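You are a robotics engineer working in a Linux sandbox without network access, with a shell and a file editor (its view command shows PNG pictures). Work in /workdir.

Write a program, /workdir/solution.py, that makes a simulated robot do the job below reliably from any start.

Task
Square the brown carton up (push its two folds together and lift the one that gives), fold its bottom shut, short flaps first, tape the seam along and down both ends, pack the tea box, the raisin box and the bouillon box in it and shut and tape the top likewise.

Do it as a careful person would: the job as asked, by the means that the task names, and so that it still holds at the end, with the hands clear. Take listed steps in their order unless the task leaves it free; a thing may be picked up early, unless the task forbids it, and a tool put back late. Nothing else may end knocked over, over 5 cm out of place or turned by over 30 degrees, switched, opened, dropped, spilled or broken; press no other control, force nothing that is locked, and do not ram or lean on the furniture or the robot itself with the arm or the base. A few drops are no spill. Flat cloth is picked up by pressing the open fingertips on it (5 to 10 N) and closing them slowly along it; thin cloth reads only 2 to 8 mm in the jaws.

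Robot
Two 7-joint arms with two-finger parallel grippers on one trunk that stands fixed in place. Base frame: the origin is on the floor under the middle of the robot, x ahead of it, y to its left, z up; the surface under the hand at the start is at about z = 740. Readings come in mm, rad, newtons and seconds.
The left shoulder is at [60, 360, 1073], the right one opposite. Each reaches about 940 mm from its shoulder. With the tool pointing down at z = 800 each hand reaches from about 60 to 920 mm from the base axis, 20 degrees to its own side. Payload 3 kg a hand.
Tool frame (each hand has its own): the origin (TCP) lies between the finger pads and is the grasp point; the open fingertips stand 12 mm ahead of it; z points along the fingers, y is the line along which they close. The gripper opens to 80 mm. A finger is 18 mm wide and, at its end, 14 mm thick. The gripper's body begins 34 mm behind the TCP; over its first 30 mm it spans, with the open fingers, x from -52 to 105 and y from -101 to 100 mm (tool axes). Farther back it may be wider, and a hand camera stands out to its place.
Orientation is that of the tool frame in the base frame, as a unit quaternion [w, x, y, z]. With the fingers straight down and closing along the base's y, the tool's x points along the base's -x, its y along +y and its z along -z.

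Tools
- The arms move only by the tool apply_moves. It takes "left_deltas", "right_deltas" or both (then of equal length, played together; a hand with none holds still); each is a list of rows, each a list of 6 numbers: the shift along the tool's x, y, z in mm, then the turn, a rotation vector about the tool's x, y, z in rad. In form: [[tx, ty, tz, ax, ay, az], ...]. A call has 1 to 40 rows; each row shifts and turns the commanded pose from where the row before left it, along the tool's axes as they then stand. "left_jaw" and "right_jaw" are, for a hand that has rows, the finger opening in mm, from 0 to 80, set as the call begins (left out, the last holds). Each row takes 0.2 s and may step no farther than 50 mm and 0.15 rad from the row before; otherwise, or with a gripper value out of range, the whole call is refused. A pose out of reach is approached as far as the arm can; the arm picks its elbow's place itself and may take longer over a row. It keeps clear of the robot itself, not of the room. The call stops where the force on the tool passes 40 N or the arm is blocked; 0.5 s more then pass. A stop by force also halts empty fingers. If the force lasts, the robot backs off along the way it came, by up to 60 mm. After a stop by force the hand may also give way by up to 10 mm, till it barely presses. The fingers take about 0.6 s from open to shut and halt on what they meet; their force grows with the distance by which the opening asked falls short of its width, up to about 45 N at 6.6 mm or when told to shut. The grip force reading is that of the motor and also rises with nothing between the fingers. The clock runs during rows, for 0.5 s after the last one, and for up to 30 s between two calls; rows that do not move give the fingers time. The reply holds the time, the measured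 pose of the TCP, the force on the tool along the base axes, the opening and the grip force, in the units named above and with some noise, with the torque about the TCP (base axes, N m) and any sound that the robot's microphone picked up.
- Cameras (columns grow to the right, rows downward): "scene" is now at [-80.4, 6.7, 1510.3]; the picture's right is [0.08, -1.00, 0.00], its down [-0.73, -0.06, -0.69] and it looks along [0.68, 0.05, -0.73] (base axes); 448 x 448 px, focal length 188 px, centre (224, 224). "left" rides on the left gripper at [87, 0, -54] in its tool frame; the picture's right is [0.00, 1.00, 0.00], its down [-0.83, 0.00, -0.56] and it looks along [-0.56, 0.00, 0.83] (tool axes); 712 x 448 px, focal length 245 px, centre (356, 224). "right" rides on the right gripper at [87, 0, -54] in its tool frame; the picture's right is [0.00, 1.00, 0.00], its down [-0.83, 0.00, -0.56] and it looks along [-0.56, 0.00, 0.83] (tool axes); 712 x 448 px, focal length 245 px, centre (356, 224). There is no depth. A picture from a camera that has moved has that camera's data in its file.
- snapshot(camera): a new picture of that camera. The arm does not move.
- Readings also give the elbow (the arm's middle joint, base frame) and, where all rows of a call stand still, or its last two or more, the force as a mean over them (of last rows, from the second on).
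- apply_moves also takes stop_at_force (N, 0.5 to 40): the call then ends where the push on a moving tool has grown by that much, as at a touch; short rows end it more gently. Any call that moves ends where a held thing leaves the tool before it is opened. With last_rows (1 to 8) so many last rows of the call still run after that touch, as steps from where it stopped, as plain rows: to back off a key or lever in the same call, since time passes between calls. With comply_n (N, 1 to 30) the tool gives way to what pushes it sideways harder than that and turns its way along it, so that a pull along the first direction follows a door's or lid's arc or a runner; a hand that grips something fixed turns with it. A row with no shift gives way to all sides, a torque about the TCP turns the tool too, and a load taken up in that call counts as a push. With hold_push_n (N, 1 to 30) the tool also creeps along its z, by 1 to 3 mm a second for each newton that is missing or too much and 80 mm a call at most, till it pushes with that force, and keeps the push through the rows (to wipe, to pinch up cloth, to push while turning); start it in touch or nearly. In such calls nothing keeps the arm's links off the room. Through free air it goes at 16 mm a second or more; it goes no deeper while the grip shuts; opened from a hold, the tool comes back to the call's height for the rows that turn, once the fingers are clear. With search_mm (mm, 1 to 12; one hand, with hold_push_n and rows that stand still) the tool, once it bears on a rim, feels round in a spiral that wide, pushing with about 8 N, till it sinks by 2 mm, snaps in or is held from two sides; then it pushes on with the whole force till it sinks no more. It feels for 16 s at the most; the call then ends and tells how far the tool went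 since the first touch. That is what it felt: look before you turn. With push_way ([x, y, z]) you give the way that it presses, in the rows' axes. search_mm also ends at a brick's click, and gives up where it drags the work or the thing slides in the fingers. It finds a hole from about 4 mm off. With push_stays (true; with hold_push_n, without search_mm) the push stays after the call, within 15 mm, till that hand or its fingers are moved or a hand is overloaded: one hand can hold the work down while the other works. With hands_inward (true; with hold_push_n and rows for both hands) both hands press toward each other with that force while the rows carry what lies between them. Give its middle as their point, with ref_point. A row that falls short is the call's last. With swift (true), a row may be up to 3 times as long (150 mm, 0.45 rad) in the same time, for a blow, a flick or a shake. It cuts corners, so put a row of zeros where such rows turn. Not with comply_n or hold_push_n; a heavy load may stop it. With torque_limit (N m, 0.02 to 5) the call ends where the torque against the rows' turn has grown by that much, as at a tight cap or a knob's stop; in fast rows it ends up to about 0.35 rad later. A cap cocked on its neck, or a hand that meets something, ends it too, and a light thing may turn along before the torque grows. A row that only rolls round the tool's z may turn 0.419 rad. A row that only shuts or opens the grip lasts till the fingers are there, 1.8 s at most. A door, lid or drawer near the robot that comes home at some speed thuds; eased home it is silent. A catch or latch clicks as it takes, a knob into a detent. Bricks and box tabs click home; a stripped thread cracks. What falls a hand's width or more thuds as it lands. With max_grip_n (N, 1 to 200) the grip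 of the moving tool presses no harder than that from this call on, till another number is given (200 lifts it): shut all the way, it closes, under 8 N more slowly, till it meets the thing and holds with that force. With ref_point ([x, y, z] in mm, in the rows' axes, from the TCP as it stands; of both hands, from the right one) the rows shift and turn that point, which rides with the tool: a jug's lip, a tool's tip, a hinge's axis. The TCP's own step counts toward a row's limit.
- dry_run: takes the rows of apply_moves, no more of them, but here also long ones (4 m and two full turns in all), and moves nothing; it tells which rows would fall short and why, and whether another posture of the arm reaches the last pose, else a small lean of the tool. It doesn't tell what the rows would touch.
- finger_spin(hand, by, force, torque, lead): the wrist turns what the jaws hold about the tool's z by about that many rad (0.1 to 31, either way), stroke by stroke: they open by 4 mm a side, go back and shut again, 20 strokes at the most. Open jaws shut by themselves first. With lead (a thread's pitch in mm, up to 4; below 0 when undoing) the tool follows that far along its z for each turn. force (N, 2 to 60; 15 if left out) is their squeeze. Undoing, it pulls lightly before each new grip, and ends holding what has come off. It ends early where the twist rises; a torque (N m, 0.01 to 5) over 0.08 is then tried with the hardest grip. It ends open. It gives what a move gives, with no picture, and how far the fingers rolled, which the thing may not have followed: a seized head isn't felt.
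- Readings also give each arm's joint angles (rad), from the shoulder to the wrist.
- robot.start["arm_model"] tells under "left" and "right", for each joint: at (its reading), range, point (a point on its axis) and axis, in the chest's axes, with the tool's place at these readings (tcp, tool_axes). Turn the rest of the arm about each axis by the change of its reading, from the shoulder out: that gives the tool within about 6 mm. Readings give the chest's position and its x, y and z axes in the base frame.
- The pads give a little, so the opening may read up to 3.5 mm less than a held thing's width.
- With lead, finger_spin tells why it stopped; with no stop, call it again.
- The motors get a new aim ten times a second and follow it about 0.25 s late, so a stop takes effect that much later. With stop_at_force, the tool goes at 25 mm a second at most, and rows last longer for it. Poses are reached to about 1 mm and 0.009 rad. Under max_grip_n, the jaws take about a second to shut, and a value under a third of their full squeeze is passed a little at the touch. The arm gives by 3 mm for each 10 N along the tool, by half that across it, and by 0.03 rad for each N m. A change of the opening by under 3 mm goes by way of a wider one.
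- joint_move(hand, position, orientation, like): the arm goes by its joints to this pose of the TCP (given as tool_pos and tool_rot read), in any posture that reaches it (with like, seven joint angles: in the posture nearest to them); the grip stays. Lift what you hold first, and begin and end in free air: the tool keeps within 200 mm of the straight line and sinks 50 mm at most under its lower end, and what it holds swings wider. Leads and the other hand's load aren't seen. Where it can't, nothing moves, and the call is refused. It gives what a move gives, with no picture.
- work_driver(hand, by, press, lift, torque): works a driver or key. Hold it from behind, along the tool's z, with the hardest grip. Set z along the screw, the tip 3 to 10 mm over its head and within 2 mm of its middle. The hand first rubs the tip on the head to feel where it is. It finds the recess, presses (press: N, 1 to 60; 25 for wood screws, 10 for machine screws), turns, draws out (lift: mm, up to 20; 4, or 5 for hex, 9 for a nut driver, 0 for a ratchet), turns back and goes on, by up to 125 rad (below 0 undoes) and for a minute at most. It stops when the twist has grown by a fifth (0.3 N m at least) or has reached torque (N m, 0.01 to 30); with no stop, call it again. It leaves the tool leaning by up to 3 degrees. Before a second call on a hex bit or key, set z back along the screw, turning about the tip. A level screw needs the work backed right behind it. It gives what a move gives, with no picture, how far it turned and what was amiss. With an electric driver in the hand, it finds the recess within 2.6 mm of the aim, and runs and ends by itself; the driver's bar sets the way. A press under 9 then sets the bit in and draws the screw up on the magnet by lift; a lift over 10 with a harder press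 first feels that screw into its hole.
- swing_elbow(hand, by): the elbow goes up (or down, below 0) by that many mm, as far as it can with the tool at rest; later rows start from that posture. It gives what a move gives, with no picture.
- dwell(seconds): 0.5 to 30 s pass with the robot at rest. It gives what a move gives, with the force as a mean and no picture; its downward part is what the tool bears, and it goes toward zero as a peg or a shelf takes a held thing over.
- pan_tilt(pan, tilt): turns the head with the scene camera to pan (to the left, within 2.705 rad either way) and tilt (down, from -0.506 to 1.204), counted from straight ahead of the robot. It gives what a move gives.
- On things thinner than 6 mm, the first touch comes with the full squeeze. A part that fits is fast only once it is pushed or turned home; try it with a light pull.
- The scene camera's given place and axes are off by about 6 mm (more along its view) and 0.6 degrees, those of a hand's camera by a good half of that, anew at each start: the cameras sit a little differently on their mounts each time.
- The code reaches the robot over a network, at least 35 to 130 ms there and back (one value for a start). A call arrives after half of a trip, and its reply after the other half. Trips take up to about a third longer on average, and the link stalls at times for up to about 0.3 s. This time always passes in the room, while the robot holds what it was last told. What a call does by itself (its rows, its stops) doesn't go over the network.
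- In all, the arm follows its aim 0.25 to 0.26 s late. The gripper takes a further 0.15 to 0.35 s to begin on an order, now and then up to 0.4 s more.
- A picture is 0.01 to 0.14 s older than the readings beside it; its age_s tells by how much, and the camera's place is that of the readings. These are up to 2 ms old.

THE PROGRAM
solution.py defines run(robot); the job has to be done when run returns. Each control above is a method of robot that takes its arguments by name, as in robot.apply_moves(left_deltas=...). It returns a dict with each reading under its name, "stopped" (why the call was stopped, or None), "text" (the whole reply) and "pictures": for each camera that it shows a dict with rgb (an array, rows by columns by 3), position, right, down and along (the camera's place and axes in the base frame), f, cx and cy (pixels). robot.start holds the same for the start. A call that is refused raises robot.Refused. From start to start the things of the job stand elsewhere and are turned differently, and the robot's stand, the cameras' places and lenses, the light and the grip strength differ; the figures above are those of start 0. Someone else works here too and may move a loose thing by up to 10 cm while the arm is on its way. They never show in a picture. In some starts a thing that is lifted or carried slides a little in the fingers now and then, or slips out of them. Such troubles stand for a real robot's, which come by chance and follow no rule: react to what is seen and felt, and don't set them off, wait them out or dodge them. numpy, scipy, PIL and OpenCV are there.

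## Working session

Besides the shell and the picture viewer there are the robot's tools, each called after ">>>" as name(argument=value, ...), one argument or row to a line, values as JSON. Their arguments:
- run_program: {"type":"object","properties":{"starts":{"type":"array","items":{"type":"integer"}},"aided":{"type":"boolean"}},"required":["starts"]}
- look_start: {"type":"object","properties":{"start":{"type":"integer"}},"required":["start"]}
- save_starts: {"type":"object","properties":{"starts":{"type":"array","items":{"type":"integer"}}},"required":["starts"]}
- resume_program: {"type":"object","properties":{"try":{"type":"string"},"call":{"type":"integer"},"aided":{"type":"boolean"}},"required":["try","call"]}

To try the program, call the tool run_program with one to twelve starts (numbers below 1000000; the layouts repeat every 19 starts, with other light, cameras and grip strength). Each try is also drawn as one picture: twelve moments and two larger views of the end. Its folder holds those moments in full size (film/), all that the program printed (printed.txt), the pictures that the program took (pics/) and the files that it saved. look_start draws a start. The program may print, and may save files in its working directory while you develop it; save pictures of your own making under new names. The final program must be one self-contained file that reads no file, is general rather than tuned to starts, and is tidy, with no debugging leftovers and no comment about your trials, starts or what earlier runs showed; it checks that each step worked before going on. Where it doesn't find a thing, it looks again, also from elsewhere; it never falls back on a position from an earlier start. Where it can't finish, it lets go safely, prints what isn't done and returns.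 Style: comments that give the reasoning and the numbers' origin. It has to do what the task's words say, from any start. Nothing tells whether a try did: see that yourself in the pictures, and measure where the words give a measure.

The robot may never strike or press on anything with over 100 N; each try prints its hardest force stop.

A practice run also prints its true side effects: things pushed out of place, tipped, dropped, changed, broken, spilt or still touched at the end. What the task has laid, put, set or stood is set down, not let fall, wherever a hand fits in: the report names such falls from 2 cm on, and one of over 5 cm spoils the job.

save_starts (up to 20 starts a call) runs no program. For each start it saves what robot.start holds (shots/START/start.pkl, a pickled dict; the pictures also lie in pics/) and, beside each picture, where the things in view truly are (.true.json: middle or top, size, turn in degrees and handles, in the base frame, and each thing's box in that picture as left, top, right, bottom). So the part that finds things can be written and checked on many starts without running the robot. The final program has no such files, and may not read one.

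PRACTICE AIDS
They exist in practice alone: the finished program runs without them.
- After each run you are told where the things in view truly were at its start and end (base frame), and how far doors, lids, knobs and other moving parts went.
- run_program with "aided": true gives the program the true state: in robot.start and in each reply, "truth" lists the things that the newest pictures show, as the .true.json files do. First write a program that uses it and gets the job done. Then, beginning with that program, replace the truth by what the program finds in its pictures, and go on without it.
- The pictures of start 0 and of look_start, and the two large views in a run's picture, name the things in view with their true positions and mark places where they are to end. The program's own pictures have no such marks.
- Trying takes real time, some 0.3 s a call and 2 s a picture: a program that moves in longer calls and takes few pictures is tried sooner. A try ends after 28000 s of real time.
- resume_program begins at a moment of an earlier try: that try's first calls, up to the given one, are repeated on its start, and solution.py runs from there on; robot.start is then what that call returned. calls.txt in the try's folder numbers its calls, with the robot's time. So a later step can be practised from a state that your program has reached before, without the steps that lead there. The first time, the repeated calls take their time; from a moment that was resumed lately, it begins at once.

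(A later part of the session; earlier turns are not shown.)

View /workdir/pics/all_scene.png

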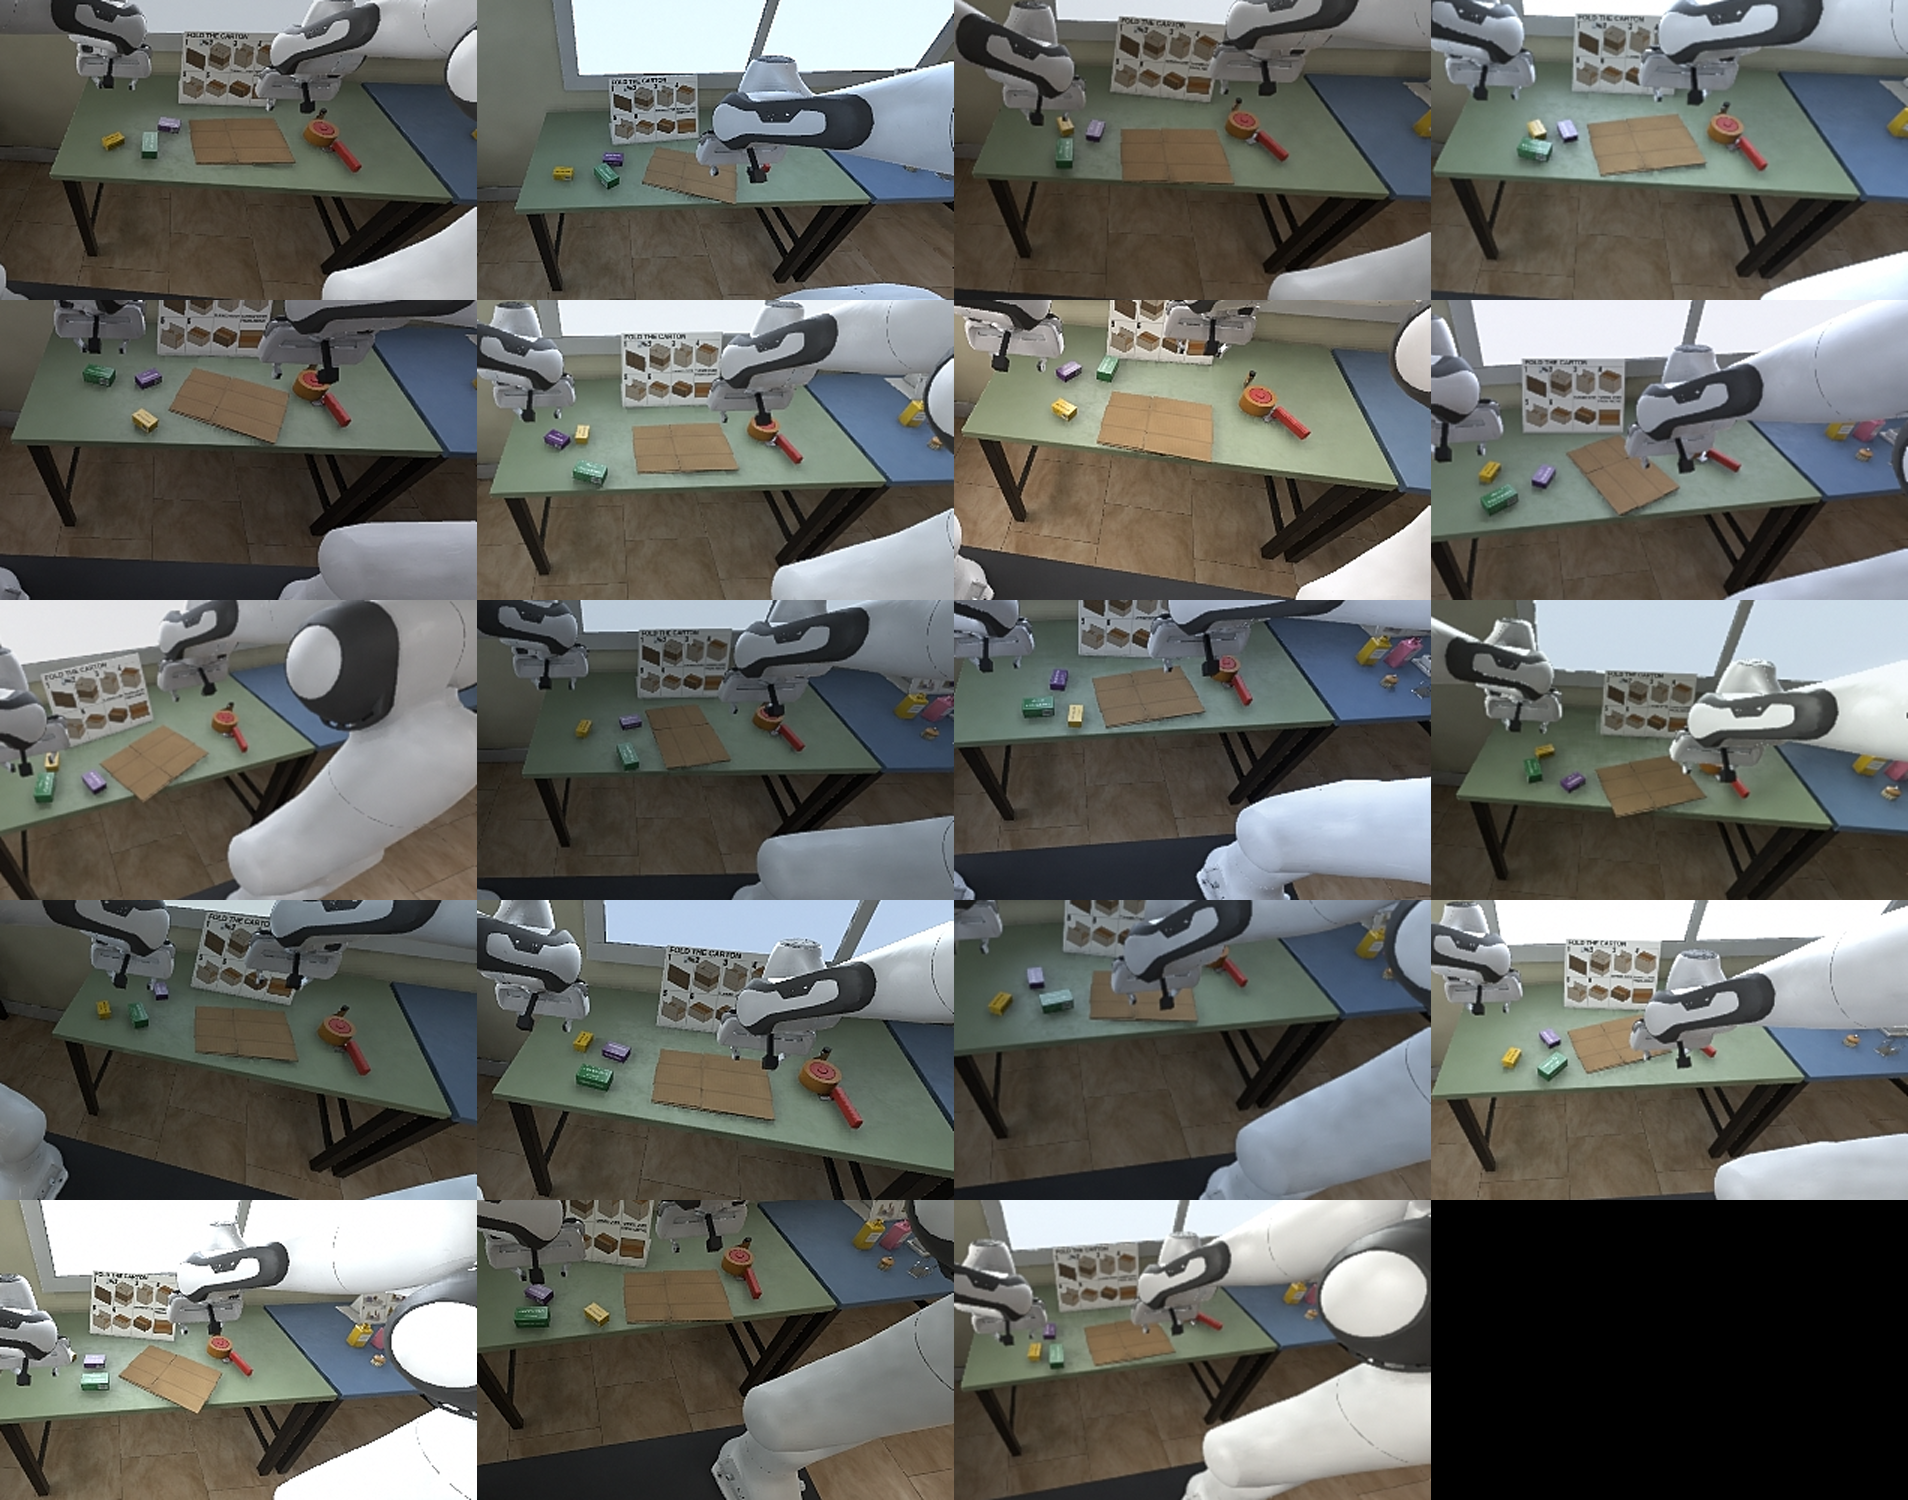

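```bash
mkdir -p /workdir/dev && cd /workdir/dev && cat > lib0.py <<'E'
import math
import numpy as np
import cv2
from scipy.spatial.transform import Rotation as Rot

X, Y, Z = np.eye(3)
HANDS = ("left", "right")
np.set_printoptions(precision=1, suppress=True, linewidth=200)


def vec(*a):
    return np.array(a, float)


def unit(v):
    v = np.asarray(v, float)
    return v / np.linalg.norm(v)


def turn(axis, deg):
    return Rot.from_rotvec(unit(axis) * math.radians(deg)).as_matrix()


def axes(z, x):
    """Tool axes with the fingers along z and the camera's side (tool x) toward x."""
    z = unit(z)
    x = unit(np.asarray(x, float) - z * np.dot(x, z))
    return np.column_stack([x, np.cross(z, x), z])


def quat(R):
    q = Rot.from_matrix(R).as_quat()
    return [float(q[3]), float(q[0]), float(q[1]), float(q[2])]


DOWN = axes(-Z, -X)


class Rig:
    def __init__(self, robot):
        self.robot = robot
        self.r = robot.start
        self.cmd = {h: self.pose(h) for h in HANDS}
        self.truth = {}
        self.note(robot.start)

    def note(self, r):
        if "left_tool_pos" in r:
            self.r = r
        t = r.get("truth")
        if t:
            for e in (t["things"] if isinstance(t, dict) else t):
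                e = dict(e); e["t"] = self.r["time"]
                self.truth[e["name"]] = e
        return r

    def pose(self, h):
        w, x, y, z = self.r[h + "_tool_rot"]
        return vec(*self.r[h + "_tool_pos"]), Rot.from_quat([x, y, z, w]).as_matrix()

    def force(self, h):
        return vec(*self.r[h + "_wrist_force"])

    def width(self, h):
        return self.r[h + "_width"]

    def move(self, left=None, right=None, step=30.0, spin=0.12, jaws=None, rest=0, **opt):
        ways = {h: ([w] if isinstance(w, tuple) else list(w)) for h, w in zip(HANDS, (left, right)) if w is not None}
        track = {h: [self.cmd[h]] for h in ways}
        for i in range(max(len(w) for w in ways.values())):
            legs, n = {}, 1
            for h, w in ways.items():
                p0, R0 = track[h][-1]
                p1, R1 = w[min(i, len(w) - 1)]
                p1 = p0 if p1 is None else np.asarray(p1, float)
                R1 = R0 if R1 is None else R1
                rv = Rot.from_matrix(R0.T @ R1).as_rotvec()
                legs[h] = p0, R0, p1 - p0, rv
                n = max(n, math.ceil(np.linalg.norm(p1 - p0) / step - 1e-6), math.ceil(np.linalg.norm(rv) / spin - 1e-6))
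            for h, (p0, R0, d, rv) in legs.items():
                track[h] += [(p0 + d * k / n, R0 @ Rot.from_rotvec(rv * k / n).as_matrix()) for k in range(1, n + 1)]
        for h in track:
            track[h] += [track[h][-1]] * rest
        total = len(next(iter(track.values()))) - 1
        for a in range(0, total, 40):
            args = dict(opt)
            for h, t in track.items():
                part = t[a:a + 41]
                args[h + "_deltas"] = [[float(v) for v in (*(R0.T @ (p1 - p0)), *Rot.from_matrix(R0.T @ R1).as_rotvec())]
                                       for (p0, R0), (p1, R1) in zip(part, part[1:])]
                self.cmd[h] = part[-1]
                if jaws and h in jaws and a == 0:
                    args[h + "_jaw"] = float(jaws[h])
            r = self.note(self.robot.apply_moves(**args))
            if r["stopped"] or "hold_push_n" in opt or "comply_n" in opt:
                for h in track:
                    self.cmd[h] = self.pose(h)
            if r["stopped"]:
                break
        return r

    def go(self, h, p=None, R=None, jaw=None, **opt):
        return self.move(**{h: (p, R)}, jaws=None if jaw is None else {h: jaw}, **opt)

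    def by(self, h, d, **opt):
        return self.go(h, self.cmd[h][0] + np.asarray(d, float), **opt)

    def jaw(self, h, w, **opt):
        return self.go(h, jaw=w, **opt)

    def jmove(self, h, p, R, like=None):
        a = dict(hand=h, position=[float(v) for v in p], orientation=quat(R))
        if like is not None:
            a["like"] = [float(v) for v in like]
        r = self.note(self.robot.joint_move(**a))
        self.cmd[h] = self.pose(h) if r["stopped"] else (np.asarray(p, float), R)
        return r

    def snap(self, cam):
        r = self.note(self.robot.snapshot(camera=cam))
        return r["pictures"][cam]

    def say(self, tag, hands=HANDS):
        s = f"[{self.r['time']:.1f}] {tag}:"
        for h in ([hands] if isinstance(hands, str) else hands):
            p, R = self.pose(h)
            s += f" {h[0].upper()} p{p} e{p - self.cmd[h][0]} a{math.degrees(Rot.from_matrix(R.T @ self.cmd[h][1]).magnitude()):.1f} F{self.force(h)} w{self.width(h)}"
        if self.r["stopped"]:
            s += " STOP " + str(self.r["stopped"])[:150]
        for k in self.r:
            if "sound" in k or "hear" in k:
                s += f" {k}={self.r[k]}"
        print(s)


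CAM_AT = vec(87, 0, -54)
CAM_AXES = np.column_stack([Y, unit([-0.8275, 0, -0.5614]), unit([-0.5614, 0, 0.8275])])


def camera_pose(eye, aim, hand_side):
    """Tool pose that puts the hand's camera at eye, looking at aim; the fingers lie toward hand_side."""
    along = unit(np.subtract(aim, eye))
    down = unit(hand_side - along * np.dot(hand_side, along))
    R = np.column_stack([np.cross(down, along), down, along]) @ CAM_AXES.T
    return np.asarray(eye, float) - R @ CAM_AT, R
E
cat > e1.py <<'E'

def run(robot):
    g = Rig(robot)
    print(robot.start.keys())
    print([m for m in dir(robot) if not m.startswith('_')])
    r = g.go('right', [620,-343,1014])
    print(r.keys(), r['pictures'].keys()); print(r['text'])
    def view(h, eye, aim, side):
        p, R = camera_pose(eye, aim, vec(*side))
        g.go(h, p, R); g.say('view', h); g.snap(h)
    # placard
    g.go('right', [800,-270,900], axes([0.7,0,-0.7],-Z)); g.say('pl','right'); g.snap('right')
    g.go('right', [900,-270,900], axes([0.8,0,-0.6],-Z)); g.say('pl','right'); g.snap('right')
    g.go('right', [700,-400,950], DOWN)
    g.go('right', [760,-616,880], DOWN); g.say('gun','right'); g.snap('right')
    g.go('right', [860,-600,850], axes([0.4,0,-1],-X)); g.say('gun','right'); g.snap('right')
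    g.go('right', [780,-480,900], axes(-Z,Y)); 
    g.go('right', [800,-490,790], axes([0,-0.3,-1],Y)); g.say('gun','right'); g.snap('right')
    g.go('right', [810,-580,840], axes([0.1,0,-1],Y)); g.say('gun','right'); g.snap('right')
    g.go('right', [700,-500,950], DOWN)
    r = robot.snapshot(camera='scene'); print(r.keys()); print(r['text'])
    print(robot.dry_run(right_deltas=[[-500,0,0,0,0,0]]))
    for k,v in g.truth.items(): print(v)
E
cat lib0.py e1.py > ../solution.py
```

```text
(no output)
```

>>> run_program(
  starts=[0],
  aided=true,
)

```text
start 0: the program ran to its end; ended at 21 s after 18 calls; force stops 0; side effects: none; picture: runs/003_start0/film.png
truly, at the start (base frame, mm): brown carton middle [747.0, -211.0, 742.0], turned -86.0 degrees; tea box middle [683.0, 53.0, 760.0], turned -179.0 degrees; brown carton inside top [703.0, -215.0, 818.0], turned -86.0 degrees; raisin box middle [811.0, -19.0, 755.0], turned 80.0 degrees; bouillon box middle [698.0, 194.0, 756.0], turned -52.0 degrees; brown carton back bottom flap middle [670.0, -368.0, 751.0], turned to 0.0 degrees (shut 90.0, open 0.0); brown carton front bottom flap middle [658.0, -218.0, 742.0], turned to 0.0 degrees (shut 90.0, open 0.0); brown carton back wall middle [759.0, -361.0, 751.0], turned to 178.0 degrees (shut 90.0, open 0.0); brown carton left bottom flap middle [660.0, -188.0, 748.0], turned to 0.0 degrees (shut 90.0, open 0.0); brown carton left wall middle [745.0, -181.0, 748.0], turned to 2.0 degrees (shut 90.0, open 0.0); brown carton back top flap middle [847.0, -354.0, 751.0], turned to 0.0 degrees (shut 90.0, open 0.0); brown carton front top flap middle [836.0, -205.0, 742.0], turned to 0.0 degrees (shut 90.0, open 0.0); brown carton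 left top flap middle [829.0, -175.0, 748.0], turned to 0.0 degrees (shut 90.0, open 0.0); red tape gun middle [754.0, -616.0, 769.0], turned 10.0 degrees
truly, at the end (base frame, mm): brown carton middle [747.0, -211.0, 742.0], turned -86.0 degrees; tea box middle [683.0, 53.0, 760.0], turned -179.0 degrees; brown carton inside top [703.0, -215.0, 818.0], turned -86.0 degrees; raisin box middle [811.0, -19.0, 755.0], turned 80.0 degrees; bouillon box middle [698.0, 194.0, 756.0], turned -52.0 degrees; red tape gun middle [754.0, -616.0, 769.0], turned 10.0 degrees; brown carton right bottom flap middle [676.0, -398.0, 744.0], turned to -0.0 degrees (shut 90.0, open 0.0); brown carton back bottom flap middle [670.0, -368.0, 751.0], turned to 0.0 degrees (shut 90.0, open 0.0); brown carton back wall middle [759.0, -361.0, 751.0], turned to 178.0 degrees (shut 90.0, open 0.0); brown carton right top flap middle [846.0, -384.0, 744.0], turned to -0.0 degrees (shut 90.0, open 0.0); brown carton back top flap middle [847.0, -354.0, 751.0], turned to 0.0 degrees (shut 90.0, open 0.0); brown carton front bottom flap middle [658.0, -218.0, 742.0], turned to 0.0 degrees (shut 90.0, open 0.0); brown carton left bottom flap middle [660.0, -188.0, 748.0], turned to 0.0 degrees (shut 90.0, open 0.0); brown carton left wall middle [745.0, -181.0, 748.0], turned to 2.0 degrees (shut 90.0, open 0.0); brown carton front top flap middle [836.0, -205.0, 742.0], turned to 0.0 degrees (shut 90.0, open 0.0); brown carton left top flap middle [829.0, -175.0, 748.0], turned to 0.0 degrees (shut 90.0, open 0.0)
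truly, parts that move: brown carton back bottom flap turns from 90 (shut) to 0 (open) degrees: 0 at the start, 0 to 0 on the way, 0 at the end; brown carton front bottom flap turns from 90 (shut) to 0 (open) degrees: 0 at the start, 0 to 0 on the way, 0 at the end; brown carton back wall turns from 90 (shut) to 0 (open) degrees: 178 at the start, 178 to 178 on the way, 178 at the end; brown carton left bottom flap turns from 90 (shut) to 0 (open) degrees: 0 at the start, 0 to 0 on the way, 0 at the end; brown carton left wall turns from 90 (shut) to 0 (open) degrees: 2 at the start, 2 to 2 on the way, 2 at the end; brown carton back top flap turns from 90 (shut) to 0 (open) degrees: 0 at the start, 0 to 0 on the way, 0 at the end; brown carton front top flap turns from 90 (shut) to 0 (open) degrees: 0 at the start, 0 to 0 on the way, 0 at the end; brown carton left top flap turns from 90 (shut) to 0 (open) degrees: 0 at the start, 0 to 0 on the way, 0 at the end
es': 'turns', 'axis': [-0.08, 1.0, 0.0], 'pivot': [697.0, -215.0, 742.0], 'now': 0.0, 'shut_open': [90.0, 0.0], 't': 21.2}
{'name': 'brown carton back wall', 'centre': [759.0, -361.0, 751.0], 'moves': 'turns', 'axis': [-1.0, -0.08, 0.0], 'pivot': [767.0, -466.0, 749.0], 'now': 178.0, 'shut_open': [90.0, 0.0], 't': 21.2}
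{'name': 'brown carton left bottom flap', 'centre': [660.0, -188.0, 748.0], 'handles': [[632.0, -214.0, 749.0]], 'moves': 'turns', 'axis': [0.08, -1.0, 0.03], 'pivot': [698.0, -185.0, 748.0], 'now': 0.0, 'shut_open': [90.0, 0.0], 't': 21.2}
{'name': 'brown carton left wall', 'centre': [745.0, -181.0, 748.0], 'moves': 'turns', 'axis': [-1.0, -0.08, 0.0], 'pivot': [751.0, -256.0, 749.0], 'now': 2.0, 'shut_open': [90.0, 0.0], 't': 21.2}
{'name': 'brown carton back top flap', 'centre': [847.0, -354.0, 751.0], 'handles': [[877.0, -352.0, 751.0]], 'moves': 'turns', 'axis': [-0.08, 1.0, 0.0], 'pivot': [809.0, -357.0, 751.0], 'now': 0.0, 'shut_open': [90.0, 0.0], 't': 21.2}
{'name': 'brown carton front top flap', 'centre': [836.0, -205.0, 742.0], 'handles': [[865.0, -202.0, 742.0]], 'moves': 'turns', 'axis': [0.08, -1.0, 0.0], 'pivot': [798.0, -207.0, 742.0], 'now': 0.0, 'shut_open': [90.0, 0.0], 't': 21.2}
{'name': 'brown carton left top flap', 'centre': [829.0, -175.0, 748.0], 'handles': [[859.0, -172.0, 748.0]], 'moves': 'turns', 'axis': [-0.08, 1.0, -0.03], 'pivot': [791.0, -178.0, 748.0], 'now': 0.0, 'shut_open': [90.0, 0.0], 't': 21.2}
{'name': 'red tape gun', 'centre': [754.0, -616.0, 769.0], 'size': [307.0, 125.0, 58.0], 'yaw': 10.0, 'tilt': 0, 'foot_top_z': [740.0, 798.0], 'handles': [[665.0, -650.0, 769.0]], 't': 21.2}
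{'name': 'leaflet', 'centre': [1079.0, -270.0, 873.0], 'size': [420.0, 193.0, 265.0], 'yaw': -90.0, 'tilt': 0, 'foot_top_z': [740.0, 1005.0], 't': 17.6}
{'name': 'brown carton right wall', 'centre': [761.0, -391.0, 744.0], 'moves': 'turns', 'axis': [-1.0, -0.08, 0.0], 'pivot': [755.0, -316.0, 743.0], 'now': 2.0, 'shut_open': [90.0, 0.0], 't': 16.2}
{'name': 'brown carton right bottom flap', 'centre': [676.0, -398.0, 744.0], 'handles': [[645.0, -376.0, 744.0]], 'moves': 'turns', 'axis': [-0.08, 1.0, -0.03], 'pivot': [714.0, -395.0, 744.0], 'now': -0.0, 'shut_open': [90.0, 0.0], 't': 11.1}
{'name': 'brown carton right top flap', 'centre': [846.0, -384.0, 744.0], 'handles': [[875.0, -382.0, 744.0]], 'moves': 'turns', 'axis': [0.08, -1.0, 0.03], 'pivot': [808.0, -387.0, 744.0], 'now': -0.0, 'shut_open': [90.0, 0.0], 't': 16.2}
```

```bash
cd /workdir/runs/003_start0; ls . pics film; head -c 5000 printed.txt; cat calls.txt | cut -c1-200
```

```text
.:
calls.txt
film
film.png
pics
printed.txt
solution.py

film:
00_0s.png
01_0s.png
02_5s.png
03_5s.png
04_11s.png
05_11s.png
06_16s.png
07_16s.png
08_21s.png
09_21s.png
10_21s.png
11_21s.png

pics:
000_left.json
000_left.png
000_right.json
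000_right.png
000_scene.json
000_scene.png
003_right.json
003_right.png
005_right.json
005_right.png
009_right.json
009_right.png
012_right.json
012_right.png
016_right.json
016_right.png
018_right.json
018_right.png
020_scene.json
020_scene.png
dict_keys(['stopped', 'text', 'time', 'left_tool_pos', 'left_tool_rot', 'left_wrist_force', 'left_moment', 'left_width', 'left_finger_force', 'left_joint angles', 'left_elbow', 'right_tool_pos', 'right_tool_rot', 'right_wrist_force', 'right_moment', 'right_width', 'right_finger_force', 'right_joint angles', 'right_elbow', 'chest position', 'chest axes', 'head pan, tilt', 'truth', 'pictures', 'arm_model'])
['Refused', 'start']
dict_keys(['stopped', 'text', 'time', 'left_tool_pos', 'left_tool_rot', 'left_wrist_force', 'left_moment', 'left_width', 'left_finger_force', 'left_joint angles', 'left_elbow', 'right_tool_pos', 'right_tool_rot', 'right_wrist_force', 'right_moment', 'right_width', 'right_finger_force', 'right_joint angles', 'right_elbow', "right joints allow a turn about the tool's z of", 'chest position', 'chest axes', 'head pan, tilt', 'truth', 'pictures']) dict_keys([])
time: 1.3
left_tool_pos: [626.7, 152.1, 1051.3]
left_tool_rot: [0.0, 0.001, 1.0, 0.0]
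left_wrist_force: [0.0, 1.3, 0.1]
left_moment: [0.0, 0.0, 0.02]
left_width: 79.8
left_finger_force: 0.2
left_joint angles: [0.295, 0.183, 0.061, 1.885, -0.012, 1.073, 0.36]
left_elbow: [190.0, 314.8, 1369.0]
right_tool_pos: [619.3, -342.5, 1014.4]
right_tool_rot: [0.0, 0.001, 1.0, 0.0]
right_wrist_force: [0.3, 0.4, 0.2]
right_moment: [0.03, 0.02, 0.05]
right_width: 79.8
right_finger_force: 0.0
right_joint angles: [0.035, 0.096, -0.003, 2.101, 0.0, 0.944, 0.031]
right_elbow: [172.1, -358.0, 1384.0]
right joints allow a turn about the tool's z of: [1.92, -3.665]
chest position: [0.1, 0.0, 1073.1]
chest axes: [[1.0, 0.0, 0.0], [0.0, 1.0, 0.0], [0.0, 0.0, 1.0]]
head pan, tilt: [0.079, 0.817]
[3.6] pl: R p[ 798.7 -269.6  899.9] e[-1.3  0.4 -0.1] a0.3 F[0.8 0.2 0. ] w79.8
[5.0] pl: R p[ 899.5 -270.   898.9] e[-0.5  0.  -1.1] a0.4 F[-0.1 -0.3  0.1] w79.8
[9.6] gun: R p[ 761.2 -616.9  880.1] e[ 1.2 -0.9  0.1] a0.2 F[ 0.5 -0.6  1.2] w79.8
[11.1] gun: R p[ 858.7 -599.8  848.4] e[-1.3  0.2 -1.6] a0.4 F[-0.1  0.7 -0.6] w79.8
[16.2] gun: R p[ 797.6 -488.5  788.9] e[-2.4  1.5 -1.1] a0.3 F[-0.4  0.2 -0.1] w79.8
[17.6] gun: R p[ 811.  -578.8  838.9] e[ 1.   1.2 -1.1] a0.5 F[ 0.8  1.3 -0.2] w79.8
dict_keys(['stopped', 'text', 'taken', 'truth', 'pictures'])
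taken
{'stopped': None, 'text': 'right hand would fall short: row 1 (row 1: the arm is stretched; short by 350.0 mm and 0.0 rad; no clear posture reaches the last pose from here)', 'right hand would fall short': 'row 1 (row 1: the arm is stretched; short by 350.0 mm and 0.0 rad; no clear posture reaches the last pose from here)', 'truth': [{'name': 'brown carton', 'centre': [747.0, -211.0, 742.0], 'size': [210.0, 101.0, 4.0], 'yaw': -86.0, 'tilt': 0, 'foot_top_z': [740.0, 743.0]}, {'name': 'tea box', 'centre': [683.0, 53.0, 760.0], 'size': [105.0, 56.0, 40.0], 'yaw': -179.0, 'tilt': 0, 'foot_top_z': [740.0, 780.0]}, {'name': 'brown carton inside', 'top': [703.0, -215.0, 818.0], 'size': [198.0, 138.0], 'yaw': -86.0}, {'name': 'raisin box', 'centre': [811.0, -19.0, 755.0], 'size': [85.0, 54.0, 30.0], 'yaw': 80.0, 'tilt': 0, 'foot_top_z': [740.0, 770.0]}, {'name': 'bouillon box', 'centre': [698.0, 194.0, 756.0], 'size': [75.0, 45.0, 32.0], 'yaw': -52.0, 'tilt': 0, 'foot_top_z': [740.0, 772.0]}, {'name': 'red tape gun', 'centre': [754.0, -616.0, 769.0], 'size': [307.0, 125.0, 58.0], 'yaw': 10.0, 'tilt': 0, 'foot_top_z': [740.0, 798.0], 'handles': [[665.0, -650.0, 769.0]]}, {'name': 'brown carton back bottom flap', 'centre': [670.0, -368.0, 751.0], 'handles': [[643.0, -404.0, 751.0]], 'moves': 'turns', 'axis': [0.08, -1.0, 0.0], 'pivot': [708.0, -365.0, 751.0], 'now': 0.0, 'shut_open': [90.0, 0.0]}, {'name': 'brown carton back wall', 'centre': [759.0, -361.0, 751.0], 'moves': 'turns', 'axis': [-1.0, -0.08, 0.0], 'pivot': [767.0, -466.0, 749.0], 'now': 178.0, 'shut_open': [90.0, 0.0]}, {'name': 'brown carton back top flap', 'centre': [847.0, -354.0, 751.0], 'handles': [[877.0, -352.0, 751.0]], 'moves': 'turns', 'axis': [-0.08, 1.0, 0.0], 'pivot': [809.0, -357.0, 751.0], 'now':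 0.0, 'shut_open': [90.0, 0.0]}, {'name': 'brown carton front bottom flap', 'centre': [658.0, -218.0, 742.0], 'handles': [[626.0, -187.0, 742.0]], 'moves': 'turns', 'axis': [-0.08, 1.0, 0.0], 'pivot': [697.0, -215.0, 742.0], 'now': 0.0, 'shut_open': [90.0, 0.0]}, {'name': 'brown carton left bottom flap', 'centre': [660.0, -188.0, 748.0], 'handles': [[632.0, -214.0, 749.0]], 'moves': 'turns', 'axis': [0.08, -1.0, 0.03], 'pivot': [698.0, -185.0, 748.0], 'now': 0.0, 'shut_open': [90.0, 0.0]}, {'name': 'brown carton left wall', 'centre': [745.0, -181.0, 748.0], 'moves': 'turns', 'axis': [-1.0, -0.08, 0.0], 'pivot': [751.0, -256.0, 749.0], 'now': 2.0, 'shut_open': [90.0, 0.0]}, {'name': 'brown carton front top flap', 'centre': [836.0, -205.0, 742.0], 'handles': [[865.0, -202.0, 742.0]], 'moves': 'turns', 'axis': [0.08, -1.0, 0.0], 'pivot': [798.0, -207.0, 742.0], 'now': 0.0, 'shut_open': [90.0, 0.0]}, {'name': 'brown carton left top flap', 'centre': [821 1.3 s apply_moves
2 3.6 s apply_moves
3 3.6 s snapshot
4 5.0 s apply_moves
5 5.0 s snapshot
6 7.4 s apply_moves
7 9.6 s apply_moves
8 9.6 s snapshot
9 11.1 s apply_moves
10 11.2 s snapshot
11 14.7 s apply_moves
12 16.2 s apply_moves
13 16.2 s snapshot
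14 17.6 s apply_moves
15 17.6 s snapshot
16 21.2 s apply_moves
17 21.2 s snapshot
18 21.3 s dry_run
```

```bash
cd /workdir; cat > dev/mont.py <<'E'
#!/usr/bin/env python3
# mont.py out cols scale files...   (file may end with :x0,y0,x1,y1 and/or :r to rotate 180)
import sys,cv2,numpy as np,os
out,cols,sc=sys.argv[1],int(sys.argv[2]),float(sys.argv[3])
ims=[]
for f in sys.argv[4:]:
    a=f.split(':'); im=cv2.imread(a[0])
    for o in a[1:]:
        if o=='r': im=im[::-1,::-1].copy()
        else:
            x0,y0,x1,y1=map(int,o.split(',')); im=im[y0:y1,x0:x1]
    im=cv2.resize(im,None,fx=sc,fy=sc,interpolation=cv2.INTER_CUBIC if sc>1 else cv2.INTER_AREA)
    cv2.putText(im,os.path.basename(a[0])[:-4],(3,12),0,0.45,(0,255,255),1)
    ims.append(im)
h=max(i.shape[0] for i in ims);w=max(i.shape[1] for i in ims)
rows=(len(ims)+cols-1)//cols
M=np.zeros((rows*h,cols*w,3),np.uint8)
for k,i in enumerate(ims): M[k//cols*h:k//cols*h+i.shape[0],k%cols*w:k%cols*w+i.shape[1]]=i
cv2.imwrite('/workdir/pics/'+out+'.png',M)
E
chmod +x dev/mont.py; cd runs/003_start0/pics; ../../../dev/mont.py m 1 1.6 003_right.png:r 005_right.png:r;  ../../../dev/mont.py m2 2 1.3 009_right.png 012_right.png 016_right.png 018_right.png
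```

```text
(no output)
```

View /workdir/pics/m.png

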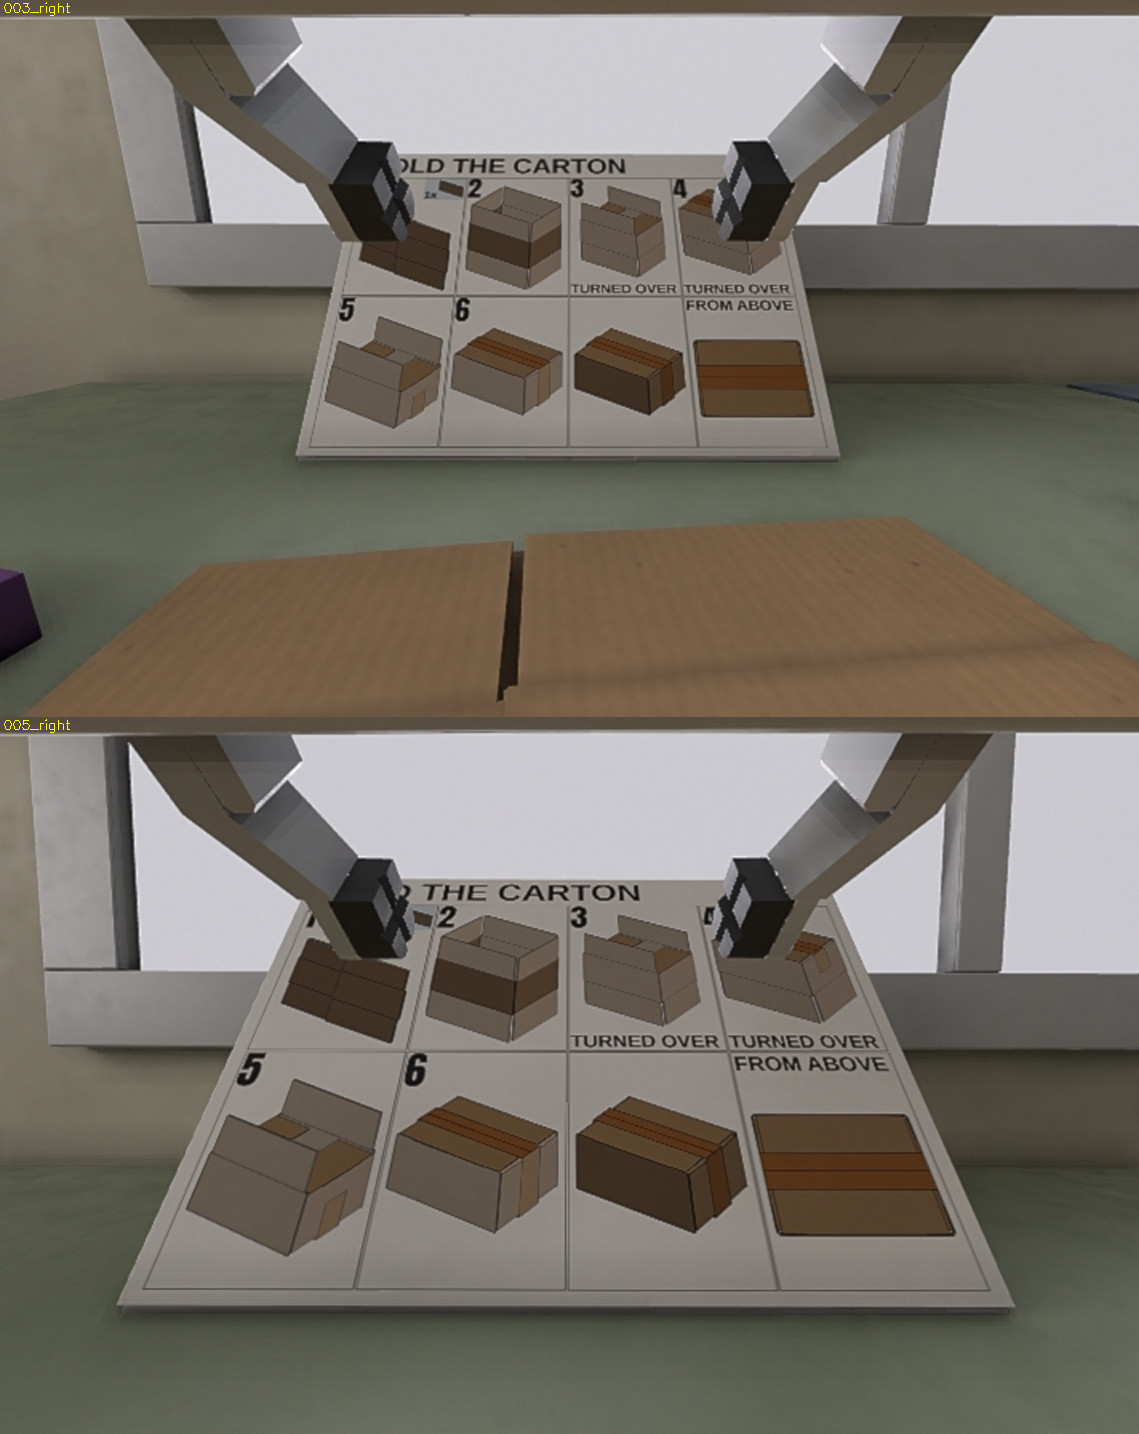

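View /workdir/pics/m2.png

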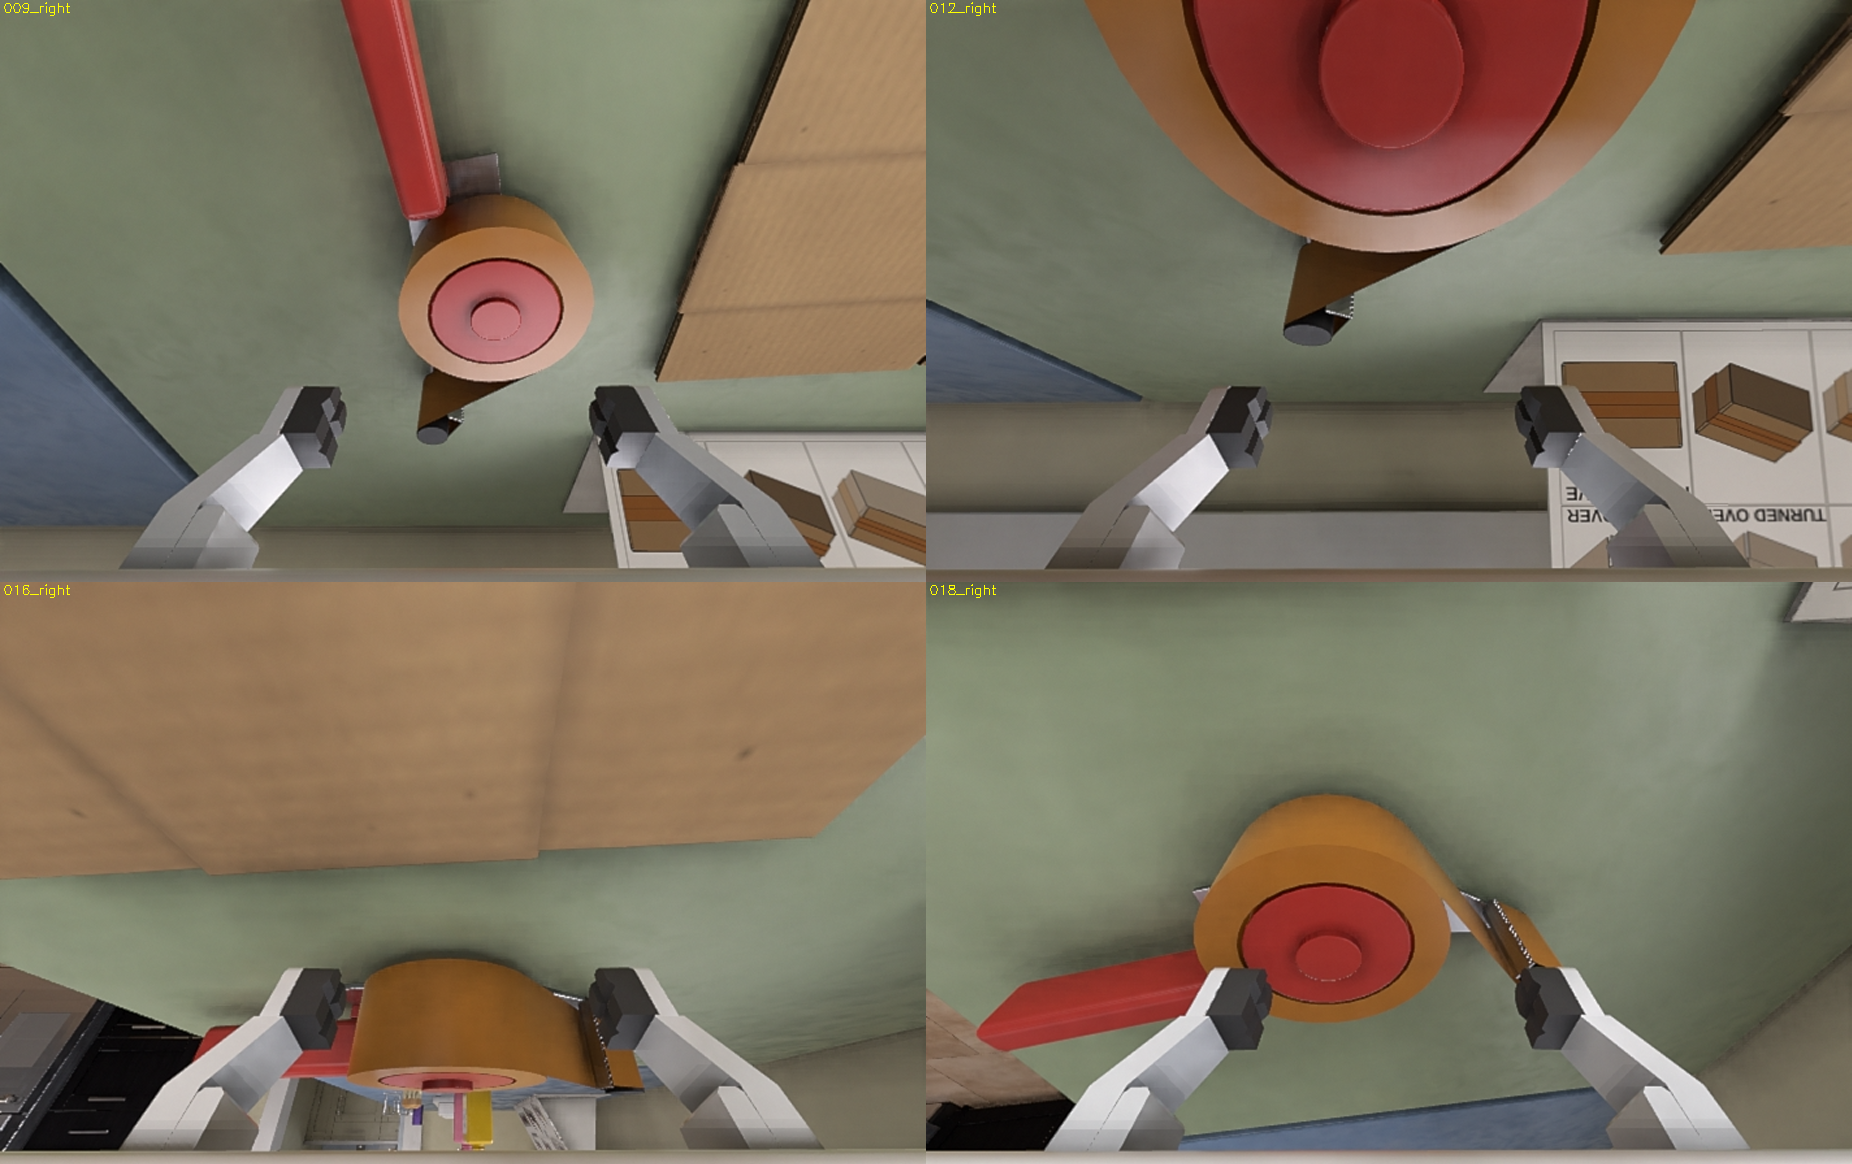

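View /workdir/runs/003_start0/film.png

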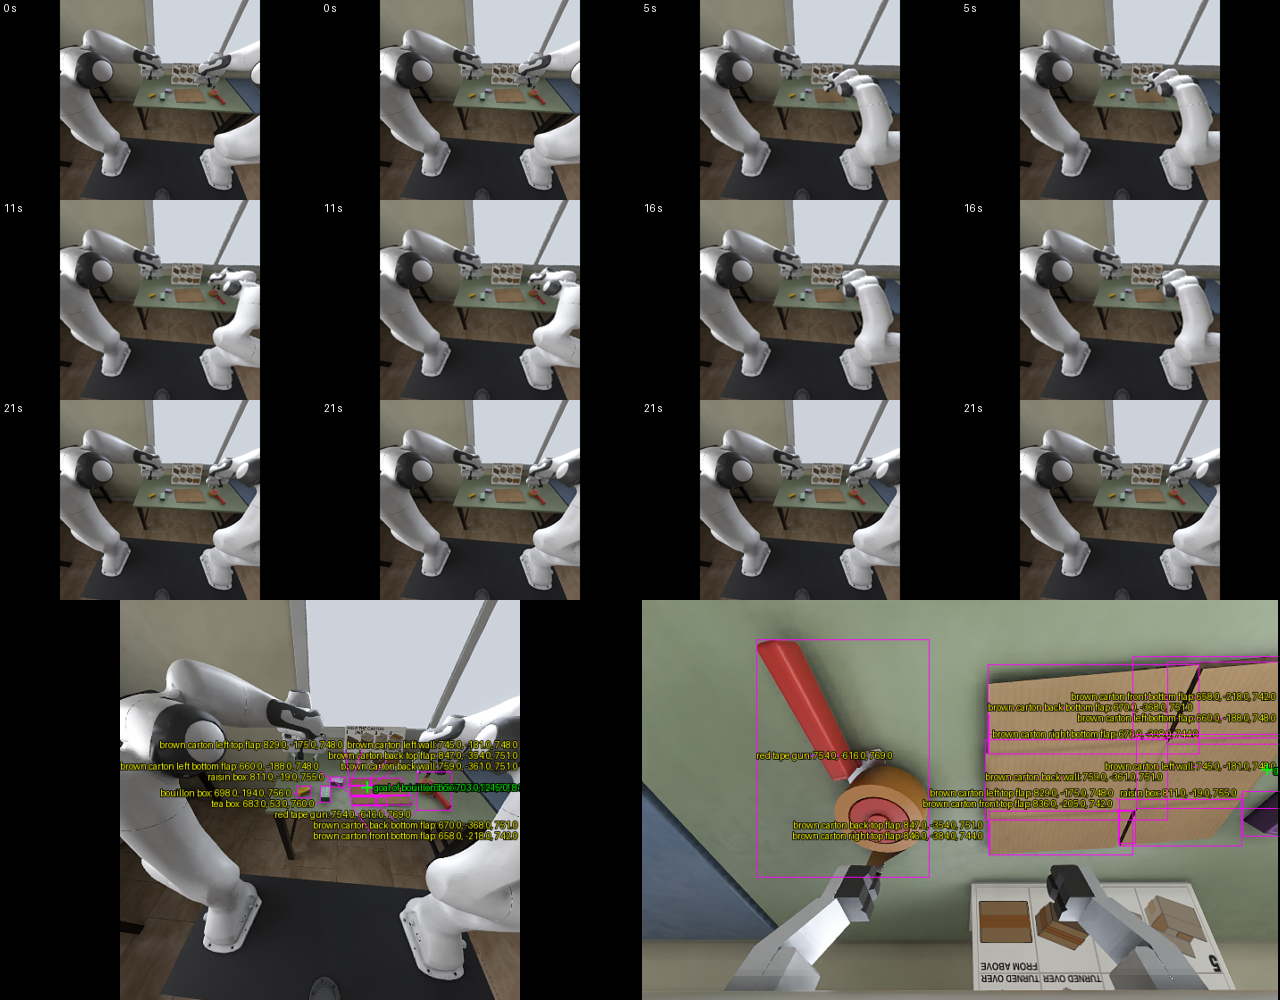

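```bash
cd /workdir/dev && cat > e2.py <<'E'

def run(robot):
    g = Rig(robot)
    def view(h, eye, aim, side):
        p, R = camera_pose(eye, aim, vec(*side))
        g.go(h, p, R, rest=2); g.say('view', h); g.snap(h)
    g.go('right', [700,-400,950], turn(Z,90)@DOWN)
    g.go('right', [700,-450,950], turn(Z,170)@DOWN)
    view('right',[780,-470,1020],[780,-470,740],(-1,0,0))
    view('right',[890,-465,960],[890,-465,740],(-1,0,0))
    view('right',[895,-465,920],[875,-465,740],(-1,0,0))
    view('right',[895,-465,960],[895,-465,740],(-0.3,1,0))
    view('right',[895,-465,860],[895,-465,740],(-0.3,1,0))
    view('right',[895,-445,860],[895,-445,740],(-0.3,1,0))
    view('right',[895,-445,1000],[895,-445,740],(-0.3,1,0))
    view('right',[680,-490,960],[680,-490,740],(-1,0,0))
    print(g.truth['red tape gun'])
E
cat lib0.py e2.py > ../solution.py
```

```text
(no output)
```

>>> run_program(
  starts=[13],
  aided=true,
)

```text
start 13: the program ran to its end; ended at 24 s after 18 calls; force stops 2, the hardest at 52 N; side effects: none; picture: runs/004_start13/film.png
truly, at the start (base frame, mm): brown carton middle [720.0, -45.0, 742.0], turned -90.0 degrees; tea box middle [642.0, 246.0, 760.0], turned -97.0 degrees; brown carton inside top [675.0, -45.0, 818.0], turned -90.0 degrees; raisin box middle [784.0, 206.0, 755.0], turned -105.0 degrees; bouillon box middle [813.0, 333.0, 756.0], turned -7.0 degrees; brown carton back bottom flap middle [631.0, -195.0, 751.0], turned to 0.0 degrees (shut 90.0, open 0.0); brown carton back wall middle [720.0, -195.0, 751.0], turned to 178.0 degrees (shut 90.0, open 0.0); brown carton front bottom flap middle [631.0, -45.0, 742.0], turned to 0.0 degrees (shut 90.0, open 0.0); brown carton left bottom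 flap middle [635.0, -15.0, 748.0], turned to 0.0 degrees (shut 90.0, open 0.0); brown carton left wall middle [720.0, -15.0, 748.0], turned to 2.0 degrees (shut 90.0, open 0.0); brown carton back top flap middle [809.0, -195.0, 751.0], turned to 0.0 degrees (shut 90.0, open 0.0); brown carton front top flap middle [809.0, -45.0, 742.0], turned to 0.0 degrees (shut 90.0, open 0.0); brown carton left top flap middle [805.0, -15.0, 748.0], turned to 0.0 degrees (shut 90.0, open 0.0); red tape gun middle [754.0, -466.0, 769.0], turned 10.0 degrees
truly, at the end (base frame, mm): brown carton middle [720.0, -45.0, 742.0], turned -90.0 degrees; tea box middle [642.0, 246.0, 760.0], turned -97.0 degrees; brown carton inside top [675.0, -45.0, 818.0], turned -90.0 degrees; raisin box middle [784.0, 206.0, 755.0], turned -105.0 degrees; bouillon box middle [813.0, 333.0, 756.0], turned -7.0 degrees; red tape gun middle [742.0, -462.0, 769.0], turned 8.0 degrees; brown carton right bottom flap middle [635.0, -225.0, 744.0], turned to -0.0 degrees (shut 90.0, open 0.0); brown carton right wall middle [720.0, -225.0, 744.0], turned to 2.0 degrees (shut 90.0, open 0.0); brown carton back bottom flap middle [631.0, -195.0, 751.0], turned to 0.0 degrees (shut 90.0, open 0.0); brown carton back wall middle [720.0, -195.0, 751.0], turned to 178.0 degrees (shut 90.0, open 0.0); brown carton right top flap middle [805.0, -225.0, 744.0], turned to -0.0 degrees (shut 90.0, open 0.0); brown carton back top flap middle [809.0, -195.0, 751.0], turned to 0.0 degrees (shut 90.0, open 0.0)
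truly, parts that move: brown carton back bottom flap turns from 90 (shut) to 0 (open) degrees: 0 at the start, 0 to 0 on the way, 0 at the end; brown carton back wall turns from 90 (shut) to 0 (open) degrees: 178 at the start, 178 to 178 on the way, 178 at the end; brown carton front bottom flap turns from 90 (shut) to 0 (open) degrees: 0 at the start, 0 to 0 on the way, 0 at the end; brown carton left bottom flap turns from 90 (shut) to 0 (open) degrees: 0 at the start, 0 to 0 on the way, 0 at the end; brown carton left wall turns from 90 (shut) to 0 (open) degrees: 2 at the start, 2 to 2 on the way, 2 at the end; brown carton back top flap turns from 90 (shut) to 0 (open) degrees: 0 at the start, 0 to 0 on the way, 0 at the end; brown carton front top flap turns from 90 (shut) to 0 (open) degrees: 0 at the start, 0 to 0 on the way, 0 at the end; brown carton left top flap turns from 90 (shut) to 0 (open) degrees: 0 at the start, 0 to 0 on the way, 0 at the end
[8.6] view: R p[ 738.2 -469.3  927.8] e[-0.1  0.7  1.3] a0.1 F[-0.6  0.9 -0.4] w80.1
[10.8] view: R p[ 847.1 -464.6  864.5] e[-1.2  0.4 -2. ] a0.2 F[ 0.4  0.1 -0.3] w80.1
[12.3] view: R p[ 843.2 -463.9  832.2] e[-0.   1.1  0.6] a0.1 F[-0.9  0.3  1.6] w80.1
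[15.7] view: R p[ 884.6 -424.3  866.6] e[1.6 0.8 0.1] a0.2 F[0.5 0.7 0.7] w80.1
[17.4] view: R p[ 885.9 -422.7  807.9] e[0. 0. 0.] a0.0 F[-0.1 -0.6  5. ] w80.1 STOP stopped in row 5 (right hand): the force on the tool passed its limit at 52 N (the readings are from after the stop); the commanded pose is now the me
[18.6] view: R p[ 886.9 -413.5  801.7] e[0. 0. 0.] a0.0 F[ 0.4  0.3 -0.8] w80.0 STOP stopped in row 3 (right hand): the force on the tool passed its limit at 40 N (the readings are from after the stop); the commanded pose is now the me
[20.5] view: R p[ 880.9 -406.6  911.3] e[-2.1 -1.5  4.8] a0.6 F[0.8 0.7 0.4] w80.1
[23.8] view: R p[ 638.4 -489.6  866.4] e[ 0.1  0.4 -0.1] a0.9 F[ 0.5  0.2 -0.2] w80.1
{'name': 'red tape gun', 'centre': [742.0, -462.0, 769.0], 'size': [307.0, 125.0, 58.0], 'yaw': 8.0, 'tilt': 0, 'foot_top_z': [740.0, 798.0], 'handles': [[652.0, -493.0, 769.0]], 't': 23.8}
```

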